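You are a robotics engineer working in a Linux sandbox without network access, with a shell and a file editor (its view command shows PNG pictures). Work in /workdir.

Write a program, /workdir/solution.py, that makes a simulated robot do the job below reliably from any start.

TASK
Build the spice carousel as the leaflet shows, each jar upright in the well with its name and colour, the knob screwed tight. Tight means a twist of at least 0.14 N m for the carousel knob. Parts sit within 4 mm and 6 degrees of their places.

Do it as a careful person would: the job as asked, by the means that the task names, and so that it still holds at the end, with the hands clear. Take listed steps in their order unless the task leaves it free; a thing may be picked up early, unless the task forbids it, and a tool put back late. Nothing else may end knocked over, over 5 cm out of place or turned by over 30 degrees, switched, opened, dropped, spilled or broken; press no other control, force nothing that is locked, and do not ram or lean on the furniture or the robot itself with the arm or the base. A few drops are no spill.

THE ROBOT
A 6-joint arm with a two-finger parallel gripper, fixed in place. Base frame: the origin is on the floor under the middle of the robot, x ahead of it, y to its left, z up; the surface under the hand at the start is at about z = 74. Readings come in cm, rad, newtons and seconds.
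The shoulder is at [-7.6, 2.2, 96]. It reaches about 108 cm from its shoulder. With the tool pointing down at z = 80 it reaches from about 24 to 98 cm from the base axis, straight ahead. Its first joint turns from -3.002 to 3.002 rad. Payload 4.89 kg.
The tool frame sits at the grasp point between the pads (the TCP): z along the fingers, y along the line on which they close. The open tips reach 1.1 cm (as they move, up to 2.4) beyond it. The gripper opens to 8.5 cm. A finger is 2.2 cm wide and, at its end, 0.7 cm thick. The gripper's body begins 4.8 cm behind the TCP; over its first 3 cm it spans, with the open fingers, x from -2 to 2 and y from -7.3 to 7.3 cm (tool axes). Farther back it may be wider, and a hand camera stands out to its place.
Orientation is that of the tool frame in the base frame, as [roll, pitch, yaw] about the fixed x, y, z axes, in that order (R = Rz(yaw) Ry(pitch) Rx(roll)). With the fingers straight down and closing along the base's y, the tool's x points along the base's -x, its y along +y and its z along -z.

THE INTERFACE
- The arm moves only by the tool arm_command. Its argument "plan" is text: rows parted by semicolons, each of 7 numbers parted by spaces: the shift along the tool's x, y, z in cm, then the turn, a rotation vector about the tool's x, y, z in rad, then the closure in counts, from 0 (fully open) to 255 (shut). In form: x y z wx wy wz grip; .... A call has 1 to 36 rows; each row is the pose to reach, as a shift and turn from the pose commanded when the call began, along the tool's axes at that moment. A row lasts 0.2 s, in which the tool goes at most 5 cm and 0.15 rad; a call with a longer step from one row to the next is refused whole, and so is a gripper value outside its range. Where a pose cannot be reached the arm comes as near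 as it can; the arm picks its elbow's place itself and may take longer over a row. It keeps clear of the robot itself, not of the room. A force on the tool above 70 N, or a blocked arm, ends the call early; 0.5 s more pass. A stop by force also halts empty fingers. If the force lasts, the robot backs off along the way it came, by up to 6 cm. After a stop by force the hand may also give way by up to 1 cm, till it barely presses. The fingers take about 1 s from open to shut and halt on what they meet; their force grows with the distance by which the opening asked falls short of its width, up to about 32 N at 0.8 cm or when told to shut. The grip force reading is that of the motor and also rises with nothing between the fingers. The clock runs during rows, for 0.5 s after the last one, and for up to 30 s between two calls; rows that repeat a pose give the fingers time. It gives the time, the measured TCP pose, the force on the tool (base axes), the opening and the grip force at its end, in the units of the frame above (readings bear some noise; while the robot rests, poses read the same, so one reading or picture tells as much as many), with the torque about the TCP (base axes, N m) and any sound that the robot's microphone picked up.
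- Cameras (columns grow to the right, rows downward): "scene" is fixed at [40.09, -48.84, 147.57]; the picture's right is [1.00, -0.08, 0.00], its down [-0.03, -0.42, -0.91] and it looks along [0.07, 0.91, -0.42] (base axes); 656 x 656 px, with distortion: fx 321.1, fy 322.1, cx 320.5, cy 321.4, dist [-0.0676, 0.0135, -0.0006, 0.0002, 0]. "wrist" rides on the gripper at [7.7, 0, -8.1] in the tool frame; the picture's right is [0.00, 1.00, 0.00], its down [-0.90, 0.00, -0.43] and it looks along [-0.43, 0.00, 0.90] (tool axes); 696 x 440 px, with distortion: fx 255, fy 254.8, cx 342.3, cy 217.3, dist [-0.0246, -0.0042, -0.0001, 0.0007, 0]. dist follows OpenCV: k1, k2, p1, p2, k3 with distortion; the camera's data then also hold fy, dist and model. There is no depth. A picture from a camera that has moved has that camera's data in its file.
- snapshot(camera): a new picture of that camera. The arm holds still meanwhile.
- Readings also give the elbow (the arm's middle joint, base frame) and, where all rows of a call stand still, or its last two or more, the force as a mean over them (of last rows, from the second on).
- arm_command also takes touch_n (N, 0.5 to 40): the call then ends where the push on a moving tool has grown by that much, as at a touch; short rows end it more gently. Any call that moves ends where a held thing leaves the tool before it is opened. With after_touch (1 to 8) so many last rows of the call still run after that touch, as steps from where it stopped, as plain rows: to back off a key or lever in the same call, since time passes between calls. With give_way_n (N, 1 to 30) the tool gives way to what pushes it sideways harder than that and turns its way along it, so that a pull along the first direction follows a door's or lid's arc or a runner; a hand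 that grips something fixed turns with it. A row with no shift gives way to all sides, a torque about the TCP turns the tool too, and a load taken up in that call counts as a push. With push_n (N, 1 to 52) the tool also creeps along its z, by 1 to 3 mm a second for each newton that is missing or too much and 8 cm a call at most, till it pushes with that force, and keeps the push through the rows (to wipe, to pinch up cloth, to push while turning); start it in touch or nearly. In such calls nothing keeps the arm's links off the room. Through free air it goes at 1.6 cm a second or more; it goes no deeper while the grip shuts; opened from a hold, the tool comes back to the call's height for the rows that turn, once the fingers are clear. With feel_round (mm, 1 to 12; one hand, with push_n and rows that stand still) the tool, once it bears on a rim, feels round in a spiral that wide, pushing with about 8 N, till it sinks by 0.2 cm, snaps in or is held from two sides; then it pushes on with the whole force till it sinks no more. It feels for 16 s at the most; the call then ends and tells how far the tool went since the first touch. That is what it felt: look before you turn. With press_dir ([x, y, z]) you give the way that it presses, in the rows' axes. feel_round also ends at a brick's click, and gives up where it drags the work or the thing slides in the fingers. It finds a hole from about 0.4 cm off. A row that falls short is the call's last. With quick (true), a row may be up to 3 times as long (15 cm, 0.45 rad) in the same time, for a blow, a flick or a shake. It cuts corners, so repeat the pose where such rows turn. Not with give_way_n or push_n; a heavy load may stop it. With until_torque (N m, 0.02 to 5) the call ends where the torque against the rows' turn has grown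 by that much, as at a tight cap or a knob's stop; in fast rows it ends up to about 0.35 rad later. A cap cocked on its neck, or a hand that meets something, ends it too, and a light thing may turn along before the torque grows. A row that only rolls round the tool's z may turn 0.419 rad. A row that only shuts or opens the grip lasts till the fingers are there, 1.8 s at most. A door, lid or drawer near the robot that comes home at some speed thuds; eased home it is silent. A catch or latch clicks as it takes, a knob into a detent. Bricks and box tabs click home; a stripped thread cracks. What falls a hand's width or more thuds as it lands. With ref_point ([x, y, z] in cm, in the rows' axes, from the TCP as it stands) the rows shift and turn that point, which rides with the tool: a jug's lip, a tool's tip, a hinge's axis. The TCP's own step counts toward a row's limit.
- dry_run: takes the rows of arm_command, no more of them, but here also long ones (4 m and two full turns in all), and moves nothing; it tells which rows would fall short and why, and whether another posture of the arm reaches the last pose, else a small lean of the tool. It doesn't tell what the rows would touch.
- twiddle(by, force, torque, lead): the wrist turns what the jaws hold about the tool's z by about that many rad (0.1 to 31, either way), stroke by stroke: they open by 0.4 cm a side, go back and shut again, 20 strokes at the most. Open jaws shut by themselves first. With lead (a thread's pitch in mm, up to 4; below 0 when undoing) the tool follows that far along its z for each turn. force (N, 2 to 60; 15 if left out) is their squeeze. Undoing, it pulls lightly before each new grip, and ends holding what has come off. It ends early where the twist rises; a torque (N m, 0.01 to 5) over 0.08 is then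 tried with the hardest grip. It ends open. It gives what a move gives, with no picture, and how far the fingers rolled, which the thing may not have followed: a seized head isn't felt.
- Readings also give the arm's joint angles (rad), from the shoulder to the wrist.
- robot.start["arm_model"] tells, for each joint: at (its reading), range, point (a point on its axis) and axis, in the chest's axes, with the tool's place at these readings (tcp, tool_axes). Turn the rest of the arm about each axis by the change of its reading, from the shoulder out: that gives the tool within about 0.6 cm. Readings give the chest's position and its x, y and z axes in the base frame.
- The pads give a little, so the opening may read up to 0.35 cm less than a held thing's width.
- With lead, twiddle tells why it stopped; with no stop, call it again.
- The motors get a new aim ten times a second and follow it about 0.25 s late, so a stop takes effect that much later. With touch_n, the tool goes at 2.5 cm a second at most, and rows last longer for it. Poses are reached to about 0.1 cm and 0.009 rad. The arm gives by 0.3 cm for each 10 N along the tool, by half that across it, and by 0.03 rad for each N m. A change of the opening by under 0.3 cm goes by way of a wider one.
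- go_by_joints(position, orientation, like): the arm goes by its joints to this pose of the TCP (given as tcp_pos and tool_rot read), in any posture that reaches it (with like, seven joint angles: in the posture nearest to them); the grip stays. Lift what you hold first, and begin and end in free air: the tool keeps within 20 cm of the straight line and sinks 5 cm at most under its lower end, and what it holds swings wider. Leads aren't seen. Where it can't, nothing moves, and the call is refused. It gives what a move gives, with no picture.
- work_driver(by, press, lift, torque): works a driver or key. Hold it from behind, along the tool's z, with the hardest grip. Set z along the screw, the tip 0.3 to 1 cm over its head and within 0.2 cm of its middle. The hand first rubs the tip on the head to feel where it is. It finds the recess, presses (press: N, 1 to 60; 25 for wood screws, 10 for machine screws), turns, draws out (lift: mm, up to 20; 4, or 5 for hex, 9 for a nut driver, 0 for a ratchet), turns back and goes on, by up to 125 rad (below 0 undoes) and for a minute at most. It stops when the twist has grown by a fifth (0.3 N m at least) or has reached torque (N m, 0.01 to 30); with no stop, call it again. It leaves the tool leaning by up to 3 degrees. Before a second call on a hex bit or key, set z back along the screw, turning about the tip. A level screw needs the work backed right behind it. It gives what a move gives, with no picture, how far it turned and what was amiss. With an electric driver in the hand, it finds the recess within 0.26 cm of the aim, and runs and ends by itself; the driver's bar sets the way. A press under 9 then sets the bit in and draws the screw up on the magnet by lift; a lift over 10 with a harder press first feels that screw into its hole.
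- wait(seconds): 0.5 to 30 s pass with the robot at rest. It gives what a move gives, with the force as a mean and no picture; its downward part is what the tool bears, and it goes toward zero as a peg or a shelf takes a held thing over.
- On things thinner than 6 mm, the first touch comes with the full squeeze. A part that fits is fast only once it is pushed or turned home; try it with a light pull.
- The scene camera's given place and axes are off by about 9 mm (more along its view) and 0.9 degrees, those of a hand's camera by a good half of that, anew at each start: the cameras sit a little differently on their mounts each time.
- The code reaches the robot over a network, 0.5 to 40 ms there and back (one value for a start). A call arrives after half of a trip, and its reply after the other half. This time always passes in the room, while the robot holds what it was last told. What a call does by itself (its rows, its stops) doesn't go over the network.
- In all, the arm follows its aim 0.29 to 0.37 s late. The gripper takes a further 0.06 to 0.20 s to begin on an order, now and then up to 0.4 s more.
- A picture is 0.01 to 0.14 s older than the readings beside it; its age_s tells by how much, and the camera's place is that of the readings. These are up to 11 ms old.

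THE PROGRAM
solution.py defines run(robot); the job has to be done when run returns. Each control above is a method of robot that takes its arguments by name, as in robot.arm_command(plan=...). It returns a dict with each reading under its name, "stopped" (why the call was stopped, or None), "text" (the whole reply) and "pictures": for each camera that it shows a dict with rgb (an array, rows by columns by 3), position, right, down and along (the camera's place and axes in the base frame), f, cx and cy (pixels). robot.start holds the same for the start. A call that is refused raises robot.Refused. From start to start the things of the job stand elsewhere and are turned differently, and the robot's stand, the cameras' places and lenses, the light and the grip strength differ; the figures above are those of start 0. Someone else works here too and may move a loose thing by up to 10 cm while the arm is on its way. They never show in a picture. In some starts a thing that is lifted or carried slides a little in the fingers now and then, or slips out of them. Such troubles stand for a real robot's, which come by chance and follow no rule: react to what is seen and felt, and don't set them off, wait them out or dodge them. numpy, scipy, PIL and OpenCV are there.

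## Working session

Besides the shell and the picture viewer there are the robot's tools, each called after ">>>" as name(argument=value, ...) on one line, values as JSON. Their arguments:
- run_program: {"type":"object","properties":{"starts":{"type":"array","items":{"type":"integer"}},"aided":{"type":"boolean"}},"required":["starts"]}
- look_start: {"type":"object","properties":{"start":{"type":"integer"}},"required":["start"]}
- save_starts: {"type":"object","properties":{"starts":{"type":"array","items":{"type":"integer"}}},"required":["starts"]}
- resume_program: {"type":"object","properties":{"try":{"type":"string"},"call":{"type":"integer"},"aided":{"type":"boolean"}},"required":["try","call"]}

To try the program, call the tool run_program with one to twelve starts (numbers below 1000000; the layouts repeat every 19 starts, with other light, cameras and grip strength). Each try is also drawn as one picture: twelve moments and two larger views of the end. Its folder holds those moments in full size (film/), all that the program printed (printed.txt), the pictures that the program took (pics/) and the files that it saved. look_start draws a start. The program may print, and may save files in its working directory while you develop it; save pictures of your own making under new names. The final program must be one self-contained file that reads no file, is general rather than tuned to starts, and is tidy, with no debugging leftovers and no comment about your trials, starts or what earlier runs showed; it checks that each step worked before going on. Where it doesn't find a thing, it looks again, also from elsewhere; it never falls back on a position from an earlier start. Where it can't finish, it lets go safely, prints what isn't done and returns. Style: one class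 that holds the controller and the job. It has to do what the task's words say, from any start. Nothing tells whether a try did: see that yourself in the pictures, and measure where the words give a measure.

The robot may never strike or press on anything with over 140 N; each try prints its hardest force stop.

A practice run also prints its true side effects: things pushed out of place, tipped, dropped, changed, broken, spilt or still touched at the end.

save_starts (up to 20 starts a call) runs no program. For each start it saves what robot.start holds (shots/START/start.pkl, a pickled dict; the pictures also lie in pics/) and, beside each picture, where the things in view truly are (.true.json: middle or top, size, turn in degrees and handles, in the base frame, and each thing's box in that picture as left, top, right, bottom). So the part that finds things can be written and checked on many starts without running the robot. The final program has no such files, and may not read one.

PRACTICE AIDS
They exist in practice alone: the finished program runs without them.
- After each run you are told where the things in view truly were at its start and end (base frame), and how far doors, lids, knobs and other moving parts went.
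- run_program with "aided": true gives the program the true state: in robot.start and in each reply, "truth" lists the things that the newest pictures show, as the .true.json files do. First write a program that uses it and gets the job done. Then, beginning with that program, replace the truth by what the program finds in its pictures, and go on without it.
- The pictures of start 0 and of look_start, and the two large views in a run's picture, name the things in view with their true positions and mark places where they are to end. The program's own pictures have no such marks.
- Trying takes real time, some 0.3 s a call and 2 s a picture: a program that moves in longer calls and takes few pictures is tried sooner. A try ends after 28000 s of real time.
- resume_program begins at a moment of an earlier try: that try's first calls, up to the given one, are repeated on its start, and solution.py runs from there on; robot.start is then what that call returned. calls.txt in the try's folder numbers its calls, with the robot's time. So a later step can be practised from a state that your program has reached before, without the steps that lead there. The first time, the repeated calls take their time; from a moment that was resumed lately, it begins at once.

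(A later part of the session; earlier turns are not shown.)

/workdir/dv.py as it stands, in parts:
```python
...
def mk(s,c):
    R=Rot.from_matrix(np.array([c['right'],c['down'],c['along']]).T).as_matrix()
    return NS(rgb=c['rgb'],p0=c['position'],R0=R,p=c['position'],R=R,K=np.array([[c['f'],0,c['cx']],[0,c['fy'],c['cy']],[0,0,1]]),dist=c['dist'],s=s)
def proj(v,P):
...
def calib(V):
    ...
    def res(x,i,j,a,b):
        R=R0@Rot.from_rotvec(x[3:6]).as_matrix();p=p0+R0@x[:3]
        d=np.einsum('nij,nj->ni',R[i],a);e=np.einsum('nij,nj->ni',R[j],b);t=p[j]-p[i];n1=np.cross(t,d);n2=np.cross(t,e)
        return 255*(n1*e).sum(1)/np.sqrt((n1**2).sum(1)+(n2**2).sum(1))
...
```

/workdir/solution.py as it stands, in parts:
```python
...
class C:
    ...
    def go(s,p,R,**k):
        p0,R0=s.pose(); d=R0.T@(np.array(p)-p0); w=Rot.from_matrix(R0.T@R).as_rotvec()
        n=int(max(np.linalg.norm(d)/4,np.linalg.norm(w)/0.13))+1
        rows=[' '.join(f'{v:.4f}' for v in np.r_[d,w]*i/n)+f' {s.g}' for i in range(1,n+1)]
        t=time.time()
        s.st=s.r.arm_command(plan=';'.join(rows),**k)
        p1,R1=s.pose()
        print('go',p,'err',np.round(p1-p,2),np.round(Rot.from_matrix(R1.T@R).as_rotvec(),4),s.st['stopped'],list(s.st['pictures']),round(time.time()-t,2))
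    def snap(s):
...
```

View /workdir/pics/a.png

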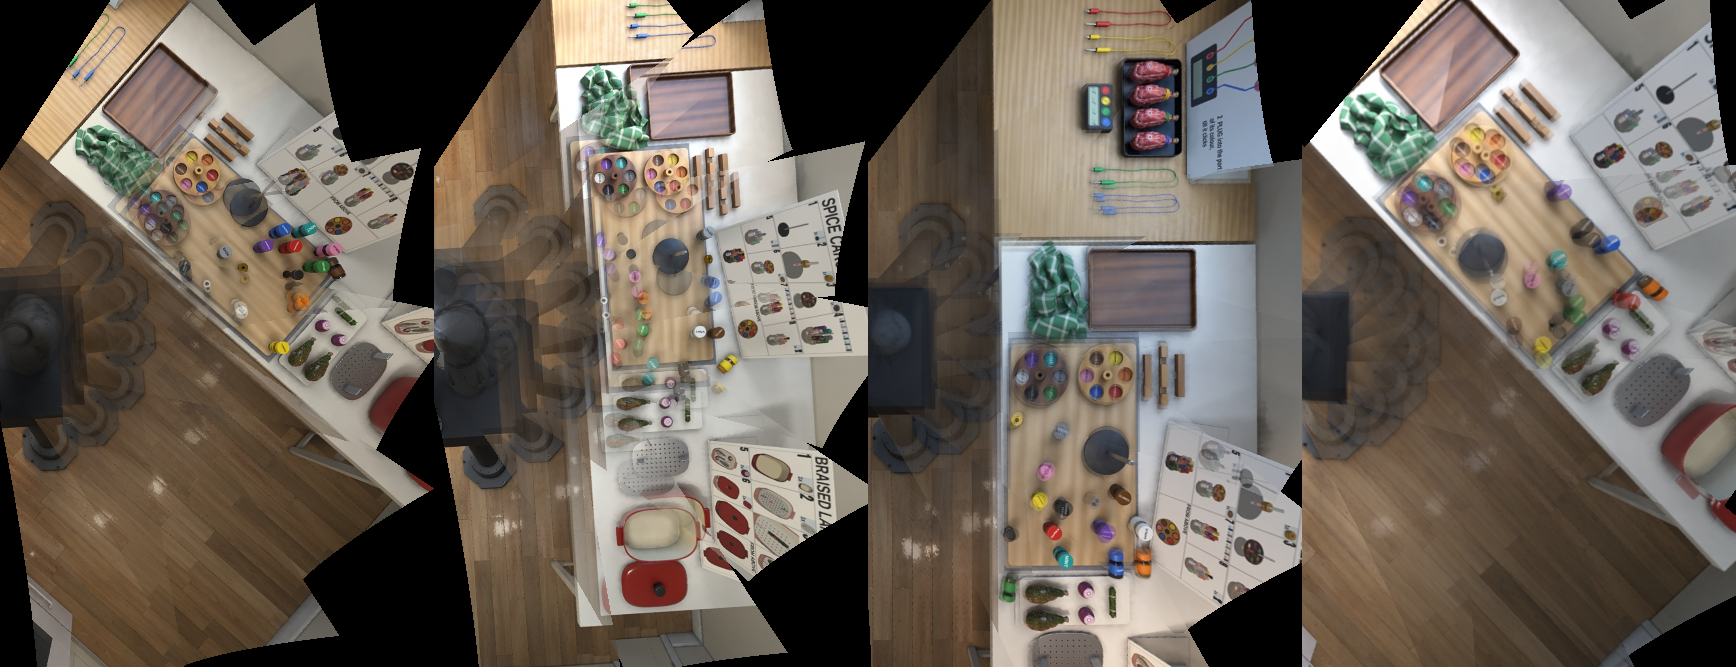

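```bash
cd /workdir; mkdir -p src; cat > src/00_head.py <<'E'
"""Builds the spice carousel: bearing, walnut tier, six jars, spacer, bamboo tier, six jars, knob.

Lengths are in cm and angles in rad. A pose is a 4 x 4 matrix. A part's frame has its origin in the
middle of its underside and z along its axis. Parts are found by matching their outlines to the
edges in the wrist camera's pictures.
"""
import itertools
from types import SimpleNamespace as Record

import cv2
import numpy as np
from scipy.ndimage import maximum_filter
from scipy.optimize import least_squares, linear_sum_assignment
from scipy.spatial import cKDTree
from scipy.spatial.transform import Rotation

UP = np.array([0.0, 0.0, 1.0])
TABLE_Z = 74.0
BOARD_HALF = np.array([33.0, 19.5])
BOARD_THICKNESS = 1.3

# The hand as boxes in the tool frame, mirrored in y: (x0, x1, y0, y1, z0, z1).
# Those of a finger are measured from the pad's face and from its tip.
FINGER_BOXES = np.array([(-1.1, 1.1, 0.0, 0.7, -3.8, 0.0),
                         (-0.8, 0.8, 0.0, 1.3, -4.2, -0.3),
                         (-1.95, 1.95, -0.1, 1.6, -7.0, -3.9),
                         (-1.4, 1.4, 0.0, 3.2, -7.0, -4.3)])
BODY_BOXES = np.array([(-2.0, 2.0, -4.3, 4.3, -10.0, -4.8),
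                       (-1.4, 1.4, -7.2, 7.2, -10.0, -5.0),
                       (-5.1, -2.5, -1.6, 1.6, -11.8, -7.9),
                       (5.8, 9.4, -2.3, 2.3, -12.0, -7.6),
                       (3.0, 6.0, -1.5, 1.5, -13.0, -9.5)])
E
cat > src/10_class.py <<'E'


class SpiceCarousel:
    """The arm's controller, its eyes and the job."""

    class Trouble(Exception):
        """A step did not go as planned."""

    def __init__(self, robot):
        self.robot = robot
        self.random = np.random.default_rng(0)
        self.read(robot.start)
        self.aim = self.tool.copy()
        self.opening = self.width
        self.measure_arm(robot.start)
        self.mount = np.eye(4)
        self.board = None
        self.clutter = np.zeros((0, 3))
        self.parts = {}
        self.held = None

    # ------------------------------------------------------------------ geometry

    @staticmethod
    def pose(position=(0, 0, 0), turn=(0, 0, 0)):
        """Poses from positions and rotation vectors."""
        position, turn = np.broadcast_arrays(np.asarray(position, float), np.asarray(turn, float))
        pose = np.tile(np.eye(4), position.shape[:-1] + (1, 1))
        pose[..., :3, :3] = Rotation.from_rotvec(turn.copy()).as_matrix()
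        pose[..., :3, 3] = position
        return pose

    @staticmethod
    def shifted(pose, shift):
        pose = pose.copy()
        pose[..., :3, 3] += shift
        return pose

    @staticmethod
    def to_world(pose, points):
        return points @ np.swapaxes(pose[..., :3, :3], -1, -2) + (
            pose[:3, 3] if pose.ndim == 2 else pose[:, None, :3, 3])

    @staticmethod
    def to_local(pose, points):
        return (points - pose[:3, 3]) @ pose[:3, :3]

    @staticmethod
    def unit(vectors):
        return vectors / (np.linalg.norm(vectors, axis=-1, keepdims=True) + 1e-12)

    @staticmethod
    def heading(angle):
        return np.stack([np.cos(angle), np.sin(angle), np.zeros_like(angle)], -1)

    @staticmethod
    def step(start, end):
        """Shift and rotation vector from one pose to another, in the axes of the first."""
        change = np.linalg.inv(start) @ end
        return change[..., :3, 3], Rotation.from_matrix(change[..., :3, :3]).as_rotvec()

    def pointing_down(self, position, yaw, lean=0.0):
        """The tool with its camera on the side opposite yaw; lean swings the fingers toward yaw."""
        return self.pose(position, np.multiply.outer(yaw, UP)) @ self.pose(turn=(0, np.pi - lean, 0))
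E
cat > src/20_arm.py <<'E'

    # ------------------------------------------------------------------ kinematics

    def measure_arm(self, start):
        model = start["arm_model"]
        point, axis = np.array(model["point"]), np.array(model["axis"])
        self.base = point[0] + start["chest position"]
        self.upper_arm, self.forearm, self.wrist_length = (
            np.linalg.norm(np.cross(point[b] - point[a], axis[1])) for a, b in ((1, 3), (3, 4), (4, 6)))
        self.wrist_offset = (point[6] - point[0]) @ axis[1]
        self.hand_length = np.linalg.norm(model["tcp"] - point[6])
        self.limits = np.delete(model["range"], 2, axis=0)

    def joints(self, pose):
        """The six joint angles for tool poses, elbow up, and the reach that is left to spare."""
        along = pose[..., :3, 2]
        wrist = pose[..., :3, 3] - self.hand_length * along - self.base
        radius = np.maximum(np.hypot(wrist[..., 0], wrist[..., 1]), self.wrist_offset)
        pan = np.arctan2(wrist[..., 1], wrist[..., 0]) - np.arcsin(self.wrist_offset / radius)
        ahead, left = self.heading(pan), self.heading(pan + np.pi / 2)
        link = self.unit(np.cross(along, left))
        end = wrist - self.wrist_length * link
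        out, up = np.sum(end * ahead, -1), end[..., 2]
        a, b, span = self.upper_arm, self.forearm, np.hypot(out, up)
        elbow = np.arccos(np.clip((span ** 2 - a * a - b * b) / (2 * a * b), -1, 1))
        lift = np.arctan2(out, up) - np.arctan2(b * np.sin(elbow), a + b * np.cos(elbow))
        pitch = lift + elbow + np.arctan2(link[..., 2], np.sum(link * ahead, -1))
        swing = np.arccos(np.clip(np.sum(along * left, -1), -1, 1))
        roll = np.arctan2(np.sum(link * pose[..., :3, 1], -1), -np.sum(link * pose[..., :3, 0], -1))
        return np.stack([pan, lift, elbow, pitch, swing, roll], -1), a + b - span

    def links(self, joints):
        """The tool's pose at these joint angles, and the forearm and wrist as line segments."""
        pan, lift, elbow, pitch, swing, roll = joints
        ahead, left = self.heading(pan), self.heading(pan + np.pi / 2)
        middle = self.base + self.upper_arm * (np.sin(lift) * ahead + np.cos(lift) * UP)
        end = middle + self.forearm * (np.sin(lift + elbow) * ahead + np.cos(lift + elbow) * UP)
        rise = pitch - lift - elbow
        link = np.cos(rise) * ahead + np.sin(rise) * UP
        along = np.cos(swing) * left + np.sin(swing) * (np.sin(rise) * ahead - np.cos(rise) * UP)
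        corner = end + self.wrist_offset * left
        wrist = corner + self.wrist_length * link
        across = -np.cos(roll) * link - np.sin(roll) * np.cross(along, link)
        tool = np.eye(4)
        tool[:3] = np.c_[across, np.cross(along, across), along, wrist + self.hand_length * along]
        return tool, [(middle, end), (end - 3 * left, corner), (corner - 3 * link, wrist),
                      (wrist - 3 * along, wrist + 5 * along)]

    def reachable(self, pose, spare=0.4):
        joints, left = self.joints(pose)
        margin = np.array([0.9, 0.1, 0.0, 0.1, 0.5, 0.1])
        inside = (joints > self.limits[:, 0] + margin) & (joints < self.limits[:, 1] - margin)
        return inside.all(-1) & (left > spare) & (joints[..., 2] < 2.65) & (joints[..., 4] > 0.45)

    # ------------------------------------------------------------------ moving

    def read(self, reply):
        self.reply = reply
        self.tool = self.pose(reply["tcp_pos"], Rotation.from_euler("xyz", reply["tool_rot"]).as_rotvec())
        self.width = reply["grip_width"]

    def command(self, poses, **options):
        """Goes through the poses, one a row. Returns why the arm stopped early, or None."""
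        closure = np.interp(self.opening, (0, 2.49, 4.05, 6.26, 8.5), (250, 180, 135, 70, 0))
        for first in range(0, len(poses), 36):
            batch = np.array(poses[first:first + 36])
            rows = np.hstack(self.step(self.aim, batch))
            plan = "; ".join(" ".join(f"{v:.4f}" for v in row) + f" {closure:.0f}" for row in rows)
            self.read(self.robot.arm_command(plan=plan, **options))
            shift, turn = self.step(batch[-1], self.tool)
            if self.reply["stopped"] or np.linalg.norm(shift) > 0.8 or np.linalg.norm(turn) > 0.05:
                self.aim = self.tool.copy()
                return self.reply["stopped"] or "the arm fell short"
            self.aim = batch[-1] @ self.pose(0.3 * shift, 0.3 * turn)
        return None

    def line(self, goal, stride=3.0, **options):
        """Goes straight to the goal, by stride cm a row."""
        shift, turn = self.step(self.aim, goal)
        rows = int(max(np.linalg.norm(shift) / stride, np.linalg.norm(turn) / 0.12)) + 1
        share = np.arange(1, rows + 1)[:, None] / rows
        return self.command(self.aim @ self.pose(share * shift, share * turn), **options)

    def set_opening(self, opening):
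        self.opening = opening
        self.command([self.aim] * 5)

    def sweep(self, stations, stride):
        """The poses along a path that is straight in joint space between the stations."""
        poses = []
        for start, end in zip(stations, stations[1:]):
            a, b = self.joints(start)[0], self.joints(end)[0]
            share = np.linspace(0, 1, 25)
            coarse = np.array([self.links(a + s * (b - a))[0] for s in share])
            shift, turn = self.step(coarse[:-1], coarse[1:])
            effort = np.maximum(np.linalg.norm(shift, axis=1) / stride, np.linalg.norm(turn, axis=1) / 0.125)
            effort = np.r_[0, np.cumsum(effort + 1e-9)]
            even = np.interp(np.linspace(0, effort[-1], int(effort[-1]) + 2)[1:-1], effort, share)
            poses += [self.links(a + s * (b - a))[0] for s in even] + [end]
        return poses

    def raised(self, pose, height):
        """The pose lifted to at least this height, and drawn in as far as the reach demands."""
        pose = self.shifted(pose, UP * max(height - pose[2, 3], 0))
        inward = self.unit((self.base - pose[:3, 3]) * (1, 1, 0))
        for _ in range(40):
            if self.joints(pose)[1] > 0.3:
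                break
            pose = self.shifted(pose, inward)
        return pose
E
cat > src/30_camera.py <<'E'

    # ------------------------------------------------------------------ pictures

    def snap(self):
        return self.view_of(self.robot.snapshot(camera="wrist")["pictures"]["wrist"])

    def view_of(self, picture):
        """A picture with its camera, its edges and the mask of what the hand leaves free."""
        axes = Rotation.from_matrix(np.c_[picture["right"], picture["down"], picture["along"]])
        given = self.pose(picture["position"], axes.as_rotvec())
        lens = np.array([[picture["f"], 0, picture["cx"]],
                         [0, picture.get("fy", picture["f"]), picture["cy"]], [0, 0, 1]])
        rgb = np.ascontiguousarray(picture["rgb"], np.uint8)
        view = Record(rgb=rgb, given=given, pose=given @ self.mount, lens=lens,
                      dist=np.asarray(picture.get("dist", np.zeros(5)), float),
                      tone=np.log(cv2.GaussianBlur(rgb.astype(np.float32), (0, 0), 0.6) + 30),
                      tool=self.tool, width=self.width)
        view.edges = {0: self.edge_field(view.tone)}
        self.mask_hand(view)
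        return view

    def mask_hand(self, view):
        covered = np.zeros(view.rgb.shape[:2], np.uint8)
        for corners in self.box_corners(self.hand_boxes(view.width)[:len(FINGER_BOXES) + 2]):
            pixels = self.project(view, self.to_world(view.tool, corners))
            cv2.fillConvexPoly(covered, cv2.convexHull(pixels.round().astype(np.int32)), 1)
        grow = 41 if np.allclose(self.mount, np.eye(4)) else 7
        covered = cv2.dilate(covered, np.ones((grow, grow), np.uint8))
        view.free = np.pad(1 - covered[3:-3, 3:-3], 3).astype(np.float32)

    @staticmethod
    def edge_field(tone, faint=0.02):
        """Per pixel, cosine and sine of twice the edge's direction, fading out for faint edges."""
        dx = cv2.Sobel(tone, cv2.CV_32F, 1, 0, scale=0.125)
        dy = cv2.Sobel(tone, cv2.CV_32F, 0, 1, scale=0.125)
        xx, yy, xy = (np.einsum("ijk,ijk->ij", a, b) for a, b in ((dx, dx), (dy, dy), (dx, dy)))
        return np.dstack([xx - yy, 2 * xy]) / (xx + yy + 3 * faint ** 2)[..., None]

    def project(self, view, points):
        local = self.to_local(view.pose, points).astype(np.float32)
        depth = np.maximum(local[..., 2], 0.1)
        x, y = local[..., 0] / depth, local[..., 1] / depth
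        k1, k2, p1, p2, k3 = view.dist.tolist()
        (fx, _, cx), (_, fy, cy) = view.lens[:2].tolist()
        r2 = np.minimum(x * x + y * y, 4.0)
        scale = 1 + r2 * (k1 + r2 * (k2 + r2 * k3)) + 2 * (p1 * y + p2 * x)
        return np.stack([fx * (x * scale + p2 * r2) + cx, fy * (y * scale + p1 * r2) + cy], -1)

    @staticmethod
    def sample(image, pixels, method=cv2.INTER_LINEAR):
        grid = pixels.astype(np.float32).reshape(pixels.shape[0], -1, 2)
        return cv2.remap(image, grid, None, method).reshape(pixels.shape[:-1] + image.shape[2:])

    def plan_view(self, view, frame, half, cell):
        """Where the cells of a level grid round the frame's origin lie in a picture."""
        columns, rows = (2 * np.round(np.asarray(half) / cell / 4).astype(int) + 1).tolist()
        x, y = np.meshgrid(np.arange(columns + 2) - (columns + 1) / 2, np.arange(rows + 2) - (rows + 1) / 2)
        coarse = self.project(view, self.to_world(frame, 4 * cell * np.dstack([x, y, 0 * x])))
        return np.ascontiguousarray(cv2.resize(coarse, None, fx=4, fy=4)[4:-4, 4:-4])

    @staticmethod
    def cell_position(index, shape, cell):
        """The place of a cell (row, column) of a plan view, in the plan's frame."""
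        row, column = index
        return cell * np.stack([column - (shape[1] - 1) / 2, row - (shape[0] - 1) / 2, 0 * row], -1)

    def calibrate(self, views):
        """Finds how the camera really sits on the hand: rays to the same feature have to meet."""
        sift = cv2.SIFT_create(nfeatures=900, contrastThreshold=0.015, enable_precise_upscale=True)
        rays, marks = [], []
        for view in views:
            mask = cv2.erode(view.free.astype(np.uint8), np.ones((9, 9), np.uint8))
            keys, mark = sift.detectAndCompute(cv2.cvtColor(view.rgb, cv2.COLOR_RGB2GRAY), mask)
            if len(keys) > 1:
                flat = cv2.undistortPointsIter(np.array([[key.pt] for key in keys]), view.lens, view.dist,
                                               None, None, (cv2.TERM_CRITERIA_COUNT, 30, 0))[:, 0]
            rays.append(self.unit(np.c_[flat, np.ones(len(flat))]) if len(keys) > 1 else None)
            marks.append(mark)
        pairs = [(i, j, rays[i][best.queryIdx], rays[j][best.trainIdx])
                 for i, j in itertools.combinations(range(len(views)), 2)
                 if rays[i] is not None and rays[j] is not None
                 for best, second in cv2.BFMatcher().knnMatch(marks[i], marks[j], k=2)
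                 if best.distance < 0.7 * second.distance]
        if len(pairs) < 200:
            raise self.Trouble("too few features to calibrate the camera")
        first, second, ray_a, ray_b = map(np.array, zip(*pairs))
        given = np.array([view.given for view in views])

        def misses(mount):
            cameras = given @ self.pose(mount[:3], mount[3:])
            a = np.einsum("nij,nj->ni", cameras[first, :3, :3], ray_a)
            b = np.einsum("nij,nj->ni", cameras[second, :3, :3], ray_b)
            baseline = cameras[second, :3, 3] - cameras[first, :3, 3]
            normal_a, normal_b = np.cross(baseline, a), np.cross(baseline, b)
            spread = np.sqrt(np.sum(normal_a ** 2 + normal_b ** 2, 1) + 1e-9)
            return views[0].lens[0, 0] * np.sum(normal_a * b, 1) / spread

        mount = np.zeros(6)
        for scale in (3.0, 1.0, 0.3):
            mount = least_squares(misses, mount, loss="cauchy", f_scale=scale, x_scale=[1] * 3 + [0.02] * 3).x
        self.mount = self.pose(mount[:3], mount[3:])
        for view in views:
            view.pose = view.given @ self.mount
            self.mask_hand(view)
E
cat > src/50_board.py <<'E'

    # ------------------------------------------------------------------ the board and its surroundings

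    def match_board(self, views, frame, half, cell, yaws):
        """The best place for the board's outline, wood inside and grey outside, and how well it fits."""
        total, count = 0.0, 0.0
        for view in views:
            pixels = self.plan_view(view, frame, half, cell)
            free = self.sample(view.free, pixels)
            total = total + free * self.sample(view.tone[..., 0] - view.tone[..., 2], pixels)
            count = count + free
        warmth = np.where(count > 0.5, total / np.maximum(count, 0.5), np.nan).astype(np.float32)
        size = warmth.shape[::-1]
        reach = np.round(BOARD_HALF / cell).astype(int).tolist()
        best = (-np.inf, frame)
        for yaw in yaws:
            turn = cv2.getRotationMatrix2D(((size[0] - 1) / 2, (size[1] - 1) / 2), np.degrees(yaw), 1)
            turned = cv2.warpAffine(warmth, turn, size, borderValue=np.nan)
            sides = []
            for axis, distance, window in ((1, reach[0], (1, 2 * reach[1] + 1)), (0, reach[1], (2 * reach[0] + 1, 1))):
                drop = np.nan_to_num(np.roll(turned, 2, axis) - np.roll(turned, -2, axis))
                drop = cv2.GaussianBlur(cv2.blur(np.tanh(drop / 0.25), window), (0, 0), 1)
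                sides += [np.roll(drop, -distance, axis), -np.roll(drop, distance, axis)]
            fit = (np.mean(sides, 0) + np.min(sides, 0)) / 2
            index = np.unravel_index(np.argmax(fit), fit.shape)
            if fit[index] > best[0]:
                best = fit[index], frame @ self.pose(turn=yaw * UP) @ self.pose(self.cell_position(index, fit.shape, cell))
        return best

    def find_board(self):
        """Looks round from high up. The board's y axis is made to point away from the robot."""
        bearings = np.linspace(-1.2, 1.2, 7) * (-1 if self.tool[1, 3] > 0 else 1)
        views = []
        for distance, twist in ((56, 1.3), (62, -1.3), (45, 0.0)):
            for bearing in bearings:
                place = (self.base + distance * self.heading(bearing)) * (1, 1, 0) + (TABLE_Z + 52) * UP
                self.travel(self.pointing_down(place, bearing + twist, -0.1))
                views.append(self.snap())
            level = self.pose((self.base[0] + 30, 0, TABLE_Z + BOARD_THICKNESS))
            fit, board = self.match_board(views, level, (120, 120), 0.5, np.radians(np.arange(0, 180, 1.5)))
            if fit > 0.3:
                faces_robot = self.to_local(board, self.base)[1] < 0
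                self.board = board if faces_robot else board @ self.pose(turn=np.pi * UP)
                return
        raise self.Trouble("the board with the parts is not in sight")

    def viewpoint(self, target, distance, yaw, slant=0.0):
        """A clear pose from which the camera sees the target, from as nearly above as the reach allows."""
        outward = self.unit((target - self.base) * (1, 1, 0))
        for lean, more, swing in itertools.product(np.arange(0, 1.0, 0.1), (0, 6, 12), (0, 0.5, -0.5, 1.5, -1.5)):
            sight = self.pose(target, lean * np.cross(outward, UP)) @ self.pointing_down((0, 0, 0), yaw + swing, slant)
            pose = sight @ self.pose((0, 0, -distance - more), (0, 0.12, 0)) @ self.pose(-self.camera_offset)
            if self.reachable(pose, 1.0) and self.clearance(pose, self.opening) > 2.5:
                return pose
        return None

    def look(self, sights):
        """Pictures for a list of (target, distance, yaw, slant); those out of reach are left out."""
        views = []
        for sight in sights:
            pose = self.viewpoint(*sight)
            if pose is not None:
                self.travel(pose)
                views.append(self.snap())
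        return views

    def look_over_board(self, twist=0.0):
        """Pictures along three rows over the board and a margin round it, the hand turned anew for each."""
        sights = []
        for row, (y, turn) in enumerate(((-15, -1.4), (1, 0.1), (17, 1.5))):
            for x in np.linspace(-35, 35, 6) * (-1) ** row:
                target = self.to_world(self.board, np.array([x, y, 0]))
                sights.append((target, 38, self.bearing(target) + turn + twist, 0.0))
        return self.look(sights)

    def bearing(self, point):
        return np.arctan2(point[1] - self.base[1], point[0] - self.base[0])
E
cat > src/60_tmp.py <<'E'

    @staticmethod
    def tip_reach(width):
        """How far the fingertips stand beyond the TCP at this opening."""
        return np.sqrt(5.72 ** 2 - (min(width, 8.5) / 2 - 0.55) ** 2) - 3.28

    def hand_boxes(self, width):
        tip = self.tip_reach(width)
        return np.vstack([FINGER_BOXES + (0, 0, width / 2, width / 2, tip, tip), BODY_BOXES])

    @staticmethod
    def box_corners(boxes):
        corners = boxes[:, list(itertools.product((0, 1), (2, 3), (4, 5)))]
        return np.vstack([corners, corners * (1, -1, 1)])
    camera_offset=np.array([7.66,0,-8.14])
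    def clearance(self,pose,w):
        return pose[2,3]-98
    def travel(self,goal):
        z=max(min(goal[2,3],self.aim[2,3]),104)
        st=[self.aim,self.raised(self.aim,115),goal] if goal[2,3]>120 else [self.aim,goal]
        r=self.command(self.sweep(st,4.2))
        if r: print('stop',r)
    def run(self):
        self.find_board()
        V=self.look_over_board()
        t=self.to_world(self.board,np.array([-20.,0,0]));b=self.bearing(t)
        V+=self.look([(t,36,b+y,s) for y,s in((2.6,.0),(1.3,.45),(0,-.4),(-1.3,.45),(-2.6,0))])
        self.calibrate(V)
E
cat > src/99_run.py <<'E'


def run(robot):
    SpiceCarousel(robot).run()
E
cat > devtail.py <<'E'


# ---- dev wrapper
import pickle as _pk, time as _tm, traceback as _tb
class _Dev(SpiceCarousel):
    log=[]
    def snap(self):
        r=self.robot.snapshot(camera="wrist"); p=r["pictures"]["wrist"]
        self.log.append(dict(pic=p,tool=self.tool,width=self.width,truth=r.get('truth'),board=self.board))
        return self.view_of(p)
def run(robot):
    c=_Dev(robot)
    try: c.run()
    finally: _pk.dump(c.log,open('log.pkl','wb'))
E
cat > build.sh <<'E'
#!/bin/bash
cd /workdir; cat src/*.py > sol.py; cp sol.py solution.py; [ "$1" = final ] || cat devtail.py >> solution.py
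E
chmod +x build.sh; ./build.sh
cat > t1.py <<'E'
from sol import *
import pickle,time
np.set_printoptions(precision=3,suppress=True,linewidth=150)
c=SpiceCarousel(Record(start=pickle.load(open('shots/1/start.pkl','rb'))))
print(c.base,c.upper_arm,c.forearm,c.wrist_length,c.wrist_offset,c.hand_length)
for s,r in pickle.load(open('runs/006_start1/log.pkl','rb'))[::6]:
    c.read(s);q,sp=c.joints(c.tool);print(q-np.delete(s['joint angles'],2),abs(c.links(q)[0]-c.tool).max().round(5),c.links(np.delete(s['joint angles'],2))[0][:3,3]-c.tool[:3,3])
for st in (4,6,11,16):
    V=[]
    for s,r in pickle.load(open(f'runs/007_start{st}/log.pkl','rb')):
        c.read(s);V.append(c.view_of(r['pictures']['wrist']))
    t=time.time();f,b=c.match_board(V,c.pose((36,0,75.3)),(120,120),.5,np.radians(np.arange(0,180,1.5)));print(f,b[:2,3],np.degrees(np.arctan2(b[1,0],b[0,0])),time.time()-t)
    import sol
    H=sol.BOARD_HALF.copy()
    for ax in (0,1):
        o=[]
        for d in (-1,-.5,0,.5,1):
            sol.BOARD_HALF[:]=H;sol.BOARD_HALF[ax]+=d;o.append(c.match_board(V,b,(45,35),.25,np.radians(np.arange(-1,1.1,.5)))[0])
        print(np.array(o))
    sol.BOARD_HALF[:]=H
E
python3 t1.py; df -h . | tail -1; free -g | head -2
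```

```text
[ 6.   -0.01 96.02] 42.50033644865179 39.1957284229566 14.138004196300448 13.399802999999997 14.210003518648403
[ 0.001 -0.057  0.331  0.273 -0.001 -0.002] 0.0 [ 3.09   2.786 10.087]
[ 0.001 -0.017  0.292  0.276  0.     0.   ] 0.0 [3.487 2.23  9.992]
[0.063 0.222 0.124 0.366 0.005 0.065] 0.0 [ 3.973 -2.077  9.824]
[-0.     0.172  0.186  0.358 -0.001  0.   ] 0.0 [ 2.482  3.264 10.015]
[-0.043  0.18   0.122  0.313 -0.008 -0.042] 0.0 [-0.499  3.22  10.249]
[0.031 0.143 0.153 0.3   0.003 0.033] 0.0 [ 3.547  0.095 10.28 ]
[ 0.002  0.07   0.198  0.267 -0.001 -0.001] 0.0 [ 3.678  1.827 10.11 ]
0.4431342 [75.952 23.335] 135.0 0.5564541816711426
[0.271 0.221 0.358 0.413 0.404]
[0.194 0.278 0.358 0.342 0.265]
0.54750216 [63.75 17.75] 89.99999999999999 0.5983221530914307
[0.234 0.376 0.412 0.362 0.174]
[0.406 0.468 0.412 0.383 0.239]
0.60621774 [ 60.25 -35.75] 89.99999999999999 0.6091022491455078
[0.343 0.333 0.553 0.603 0.41 ]
[0.242 0.435 0.553 0.474 0.245]
0.5150844 [60.642 31.415] 136.5 0.555182695388794
[0.263 0.35  0.458 0.419 0.272]
[0.359 0.476 0.458 0.281 0.188]
/dev/vda        252G  1.7G   80G   2% /
               total        used        free      shared  buff/cache   available
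Mem:               3           0           3           0           0           3
```

```bash
cd /workdir; python3 - <<'E'
import re
s=open('src/20_arm.py').read()
a=s.index('        self.upper_arm, self.forearm, self.wrist_length');b=s.index('        self.limits')
s=s[:a]+'''        self.upper_arm = np.linalg.norm(np.cross(point[3] - point[1], axis[1]))
        self.forearm = np.linalg.norm(np.cross(point[4] - point[3], axis[1]))
        self.wrist_offset = (point[5] - point[0]) @ axis[1]
        self.wrist_length = abs((point[6] - point[4]) @ axis[5])
        self.hand_length = (model["tcp"] - point[5]) @ axis[6]
'''+s[b:]
open('src/20_arm.py','w').write(s)
E
sed -i 's/\[33.0, 19.5\]/[33.25, 19.4]/' src/00_head.py; ./build.sh; python3 t1.py | head -7
```

```text
[ 6.   -0.01 96.02] 42.50033644865179 39.1957284229566 9.998647000000005 13.400026 24.206106000000002
[ 0.001  0.     0.001  0.001 -0.001 -0.002] 0.0 [ 0.062 -0.037  0.091]
[ 0.001 -0.     0.    -0.     0.     0.   ] 0.0 [ 0.029 -0.009 -0.012]
[ 0.001  0.001 -0.001  0.002  0.     0.   ] 0.0 [-0.042 -0.058 -0.018]
[-0.     0.     0.     0.001 -0.001  0.   ] 0.0 [ 0.001 -0.012  0.007]
[-0.    -0.001 -0.001 -0.001 -0.001  0.   ] 0.0 [-0.021 -0.027 -0.061]
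[-0.     0.002 -0.     0.     0.     0.002] 0.0 [-0.029  0.007  0.069]
```

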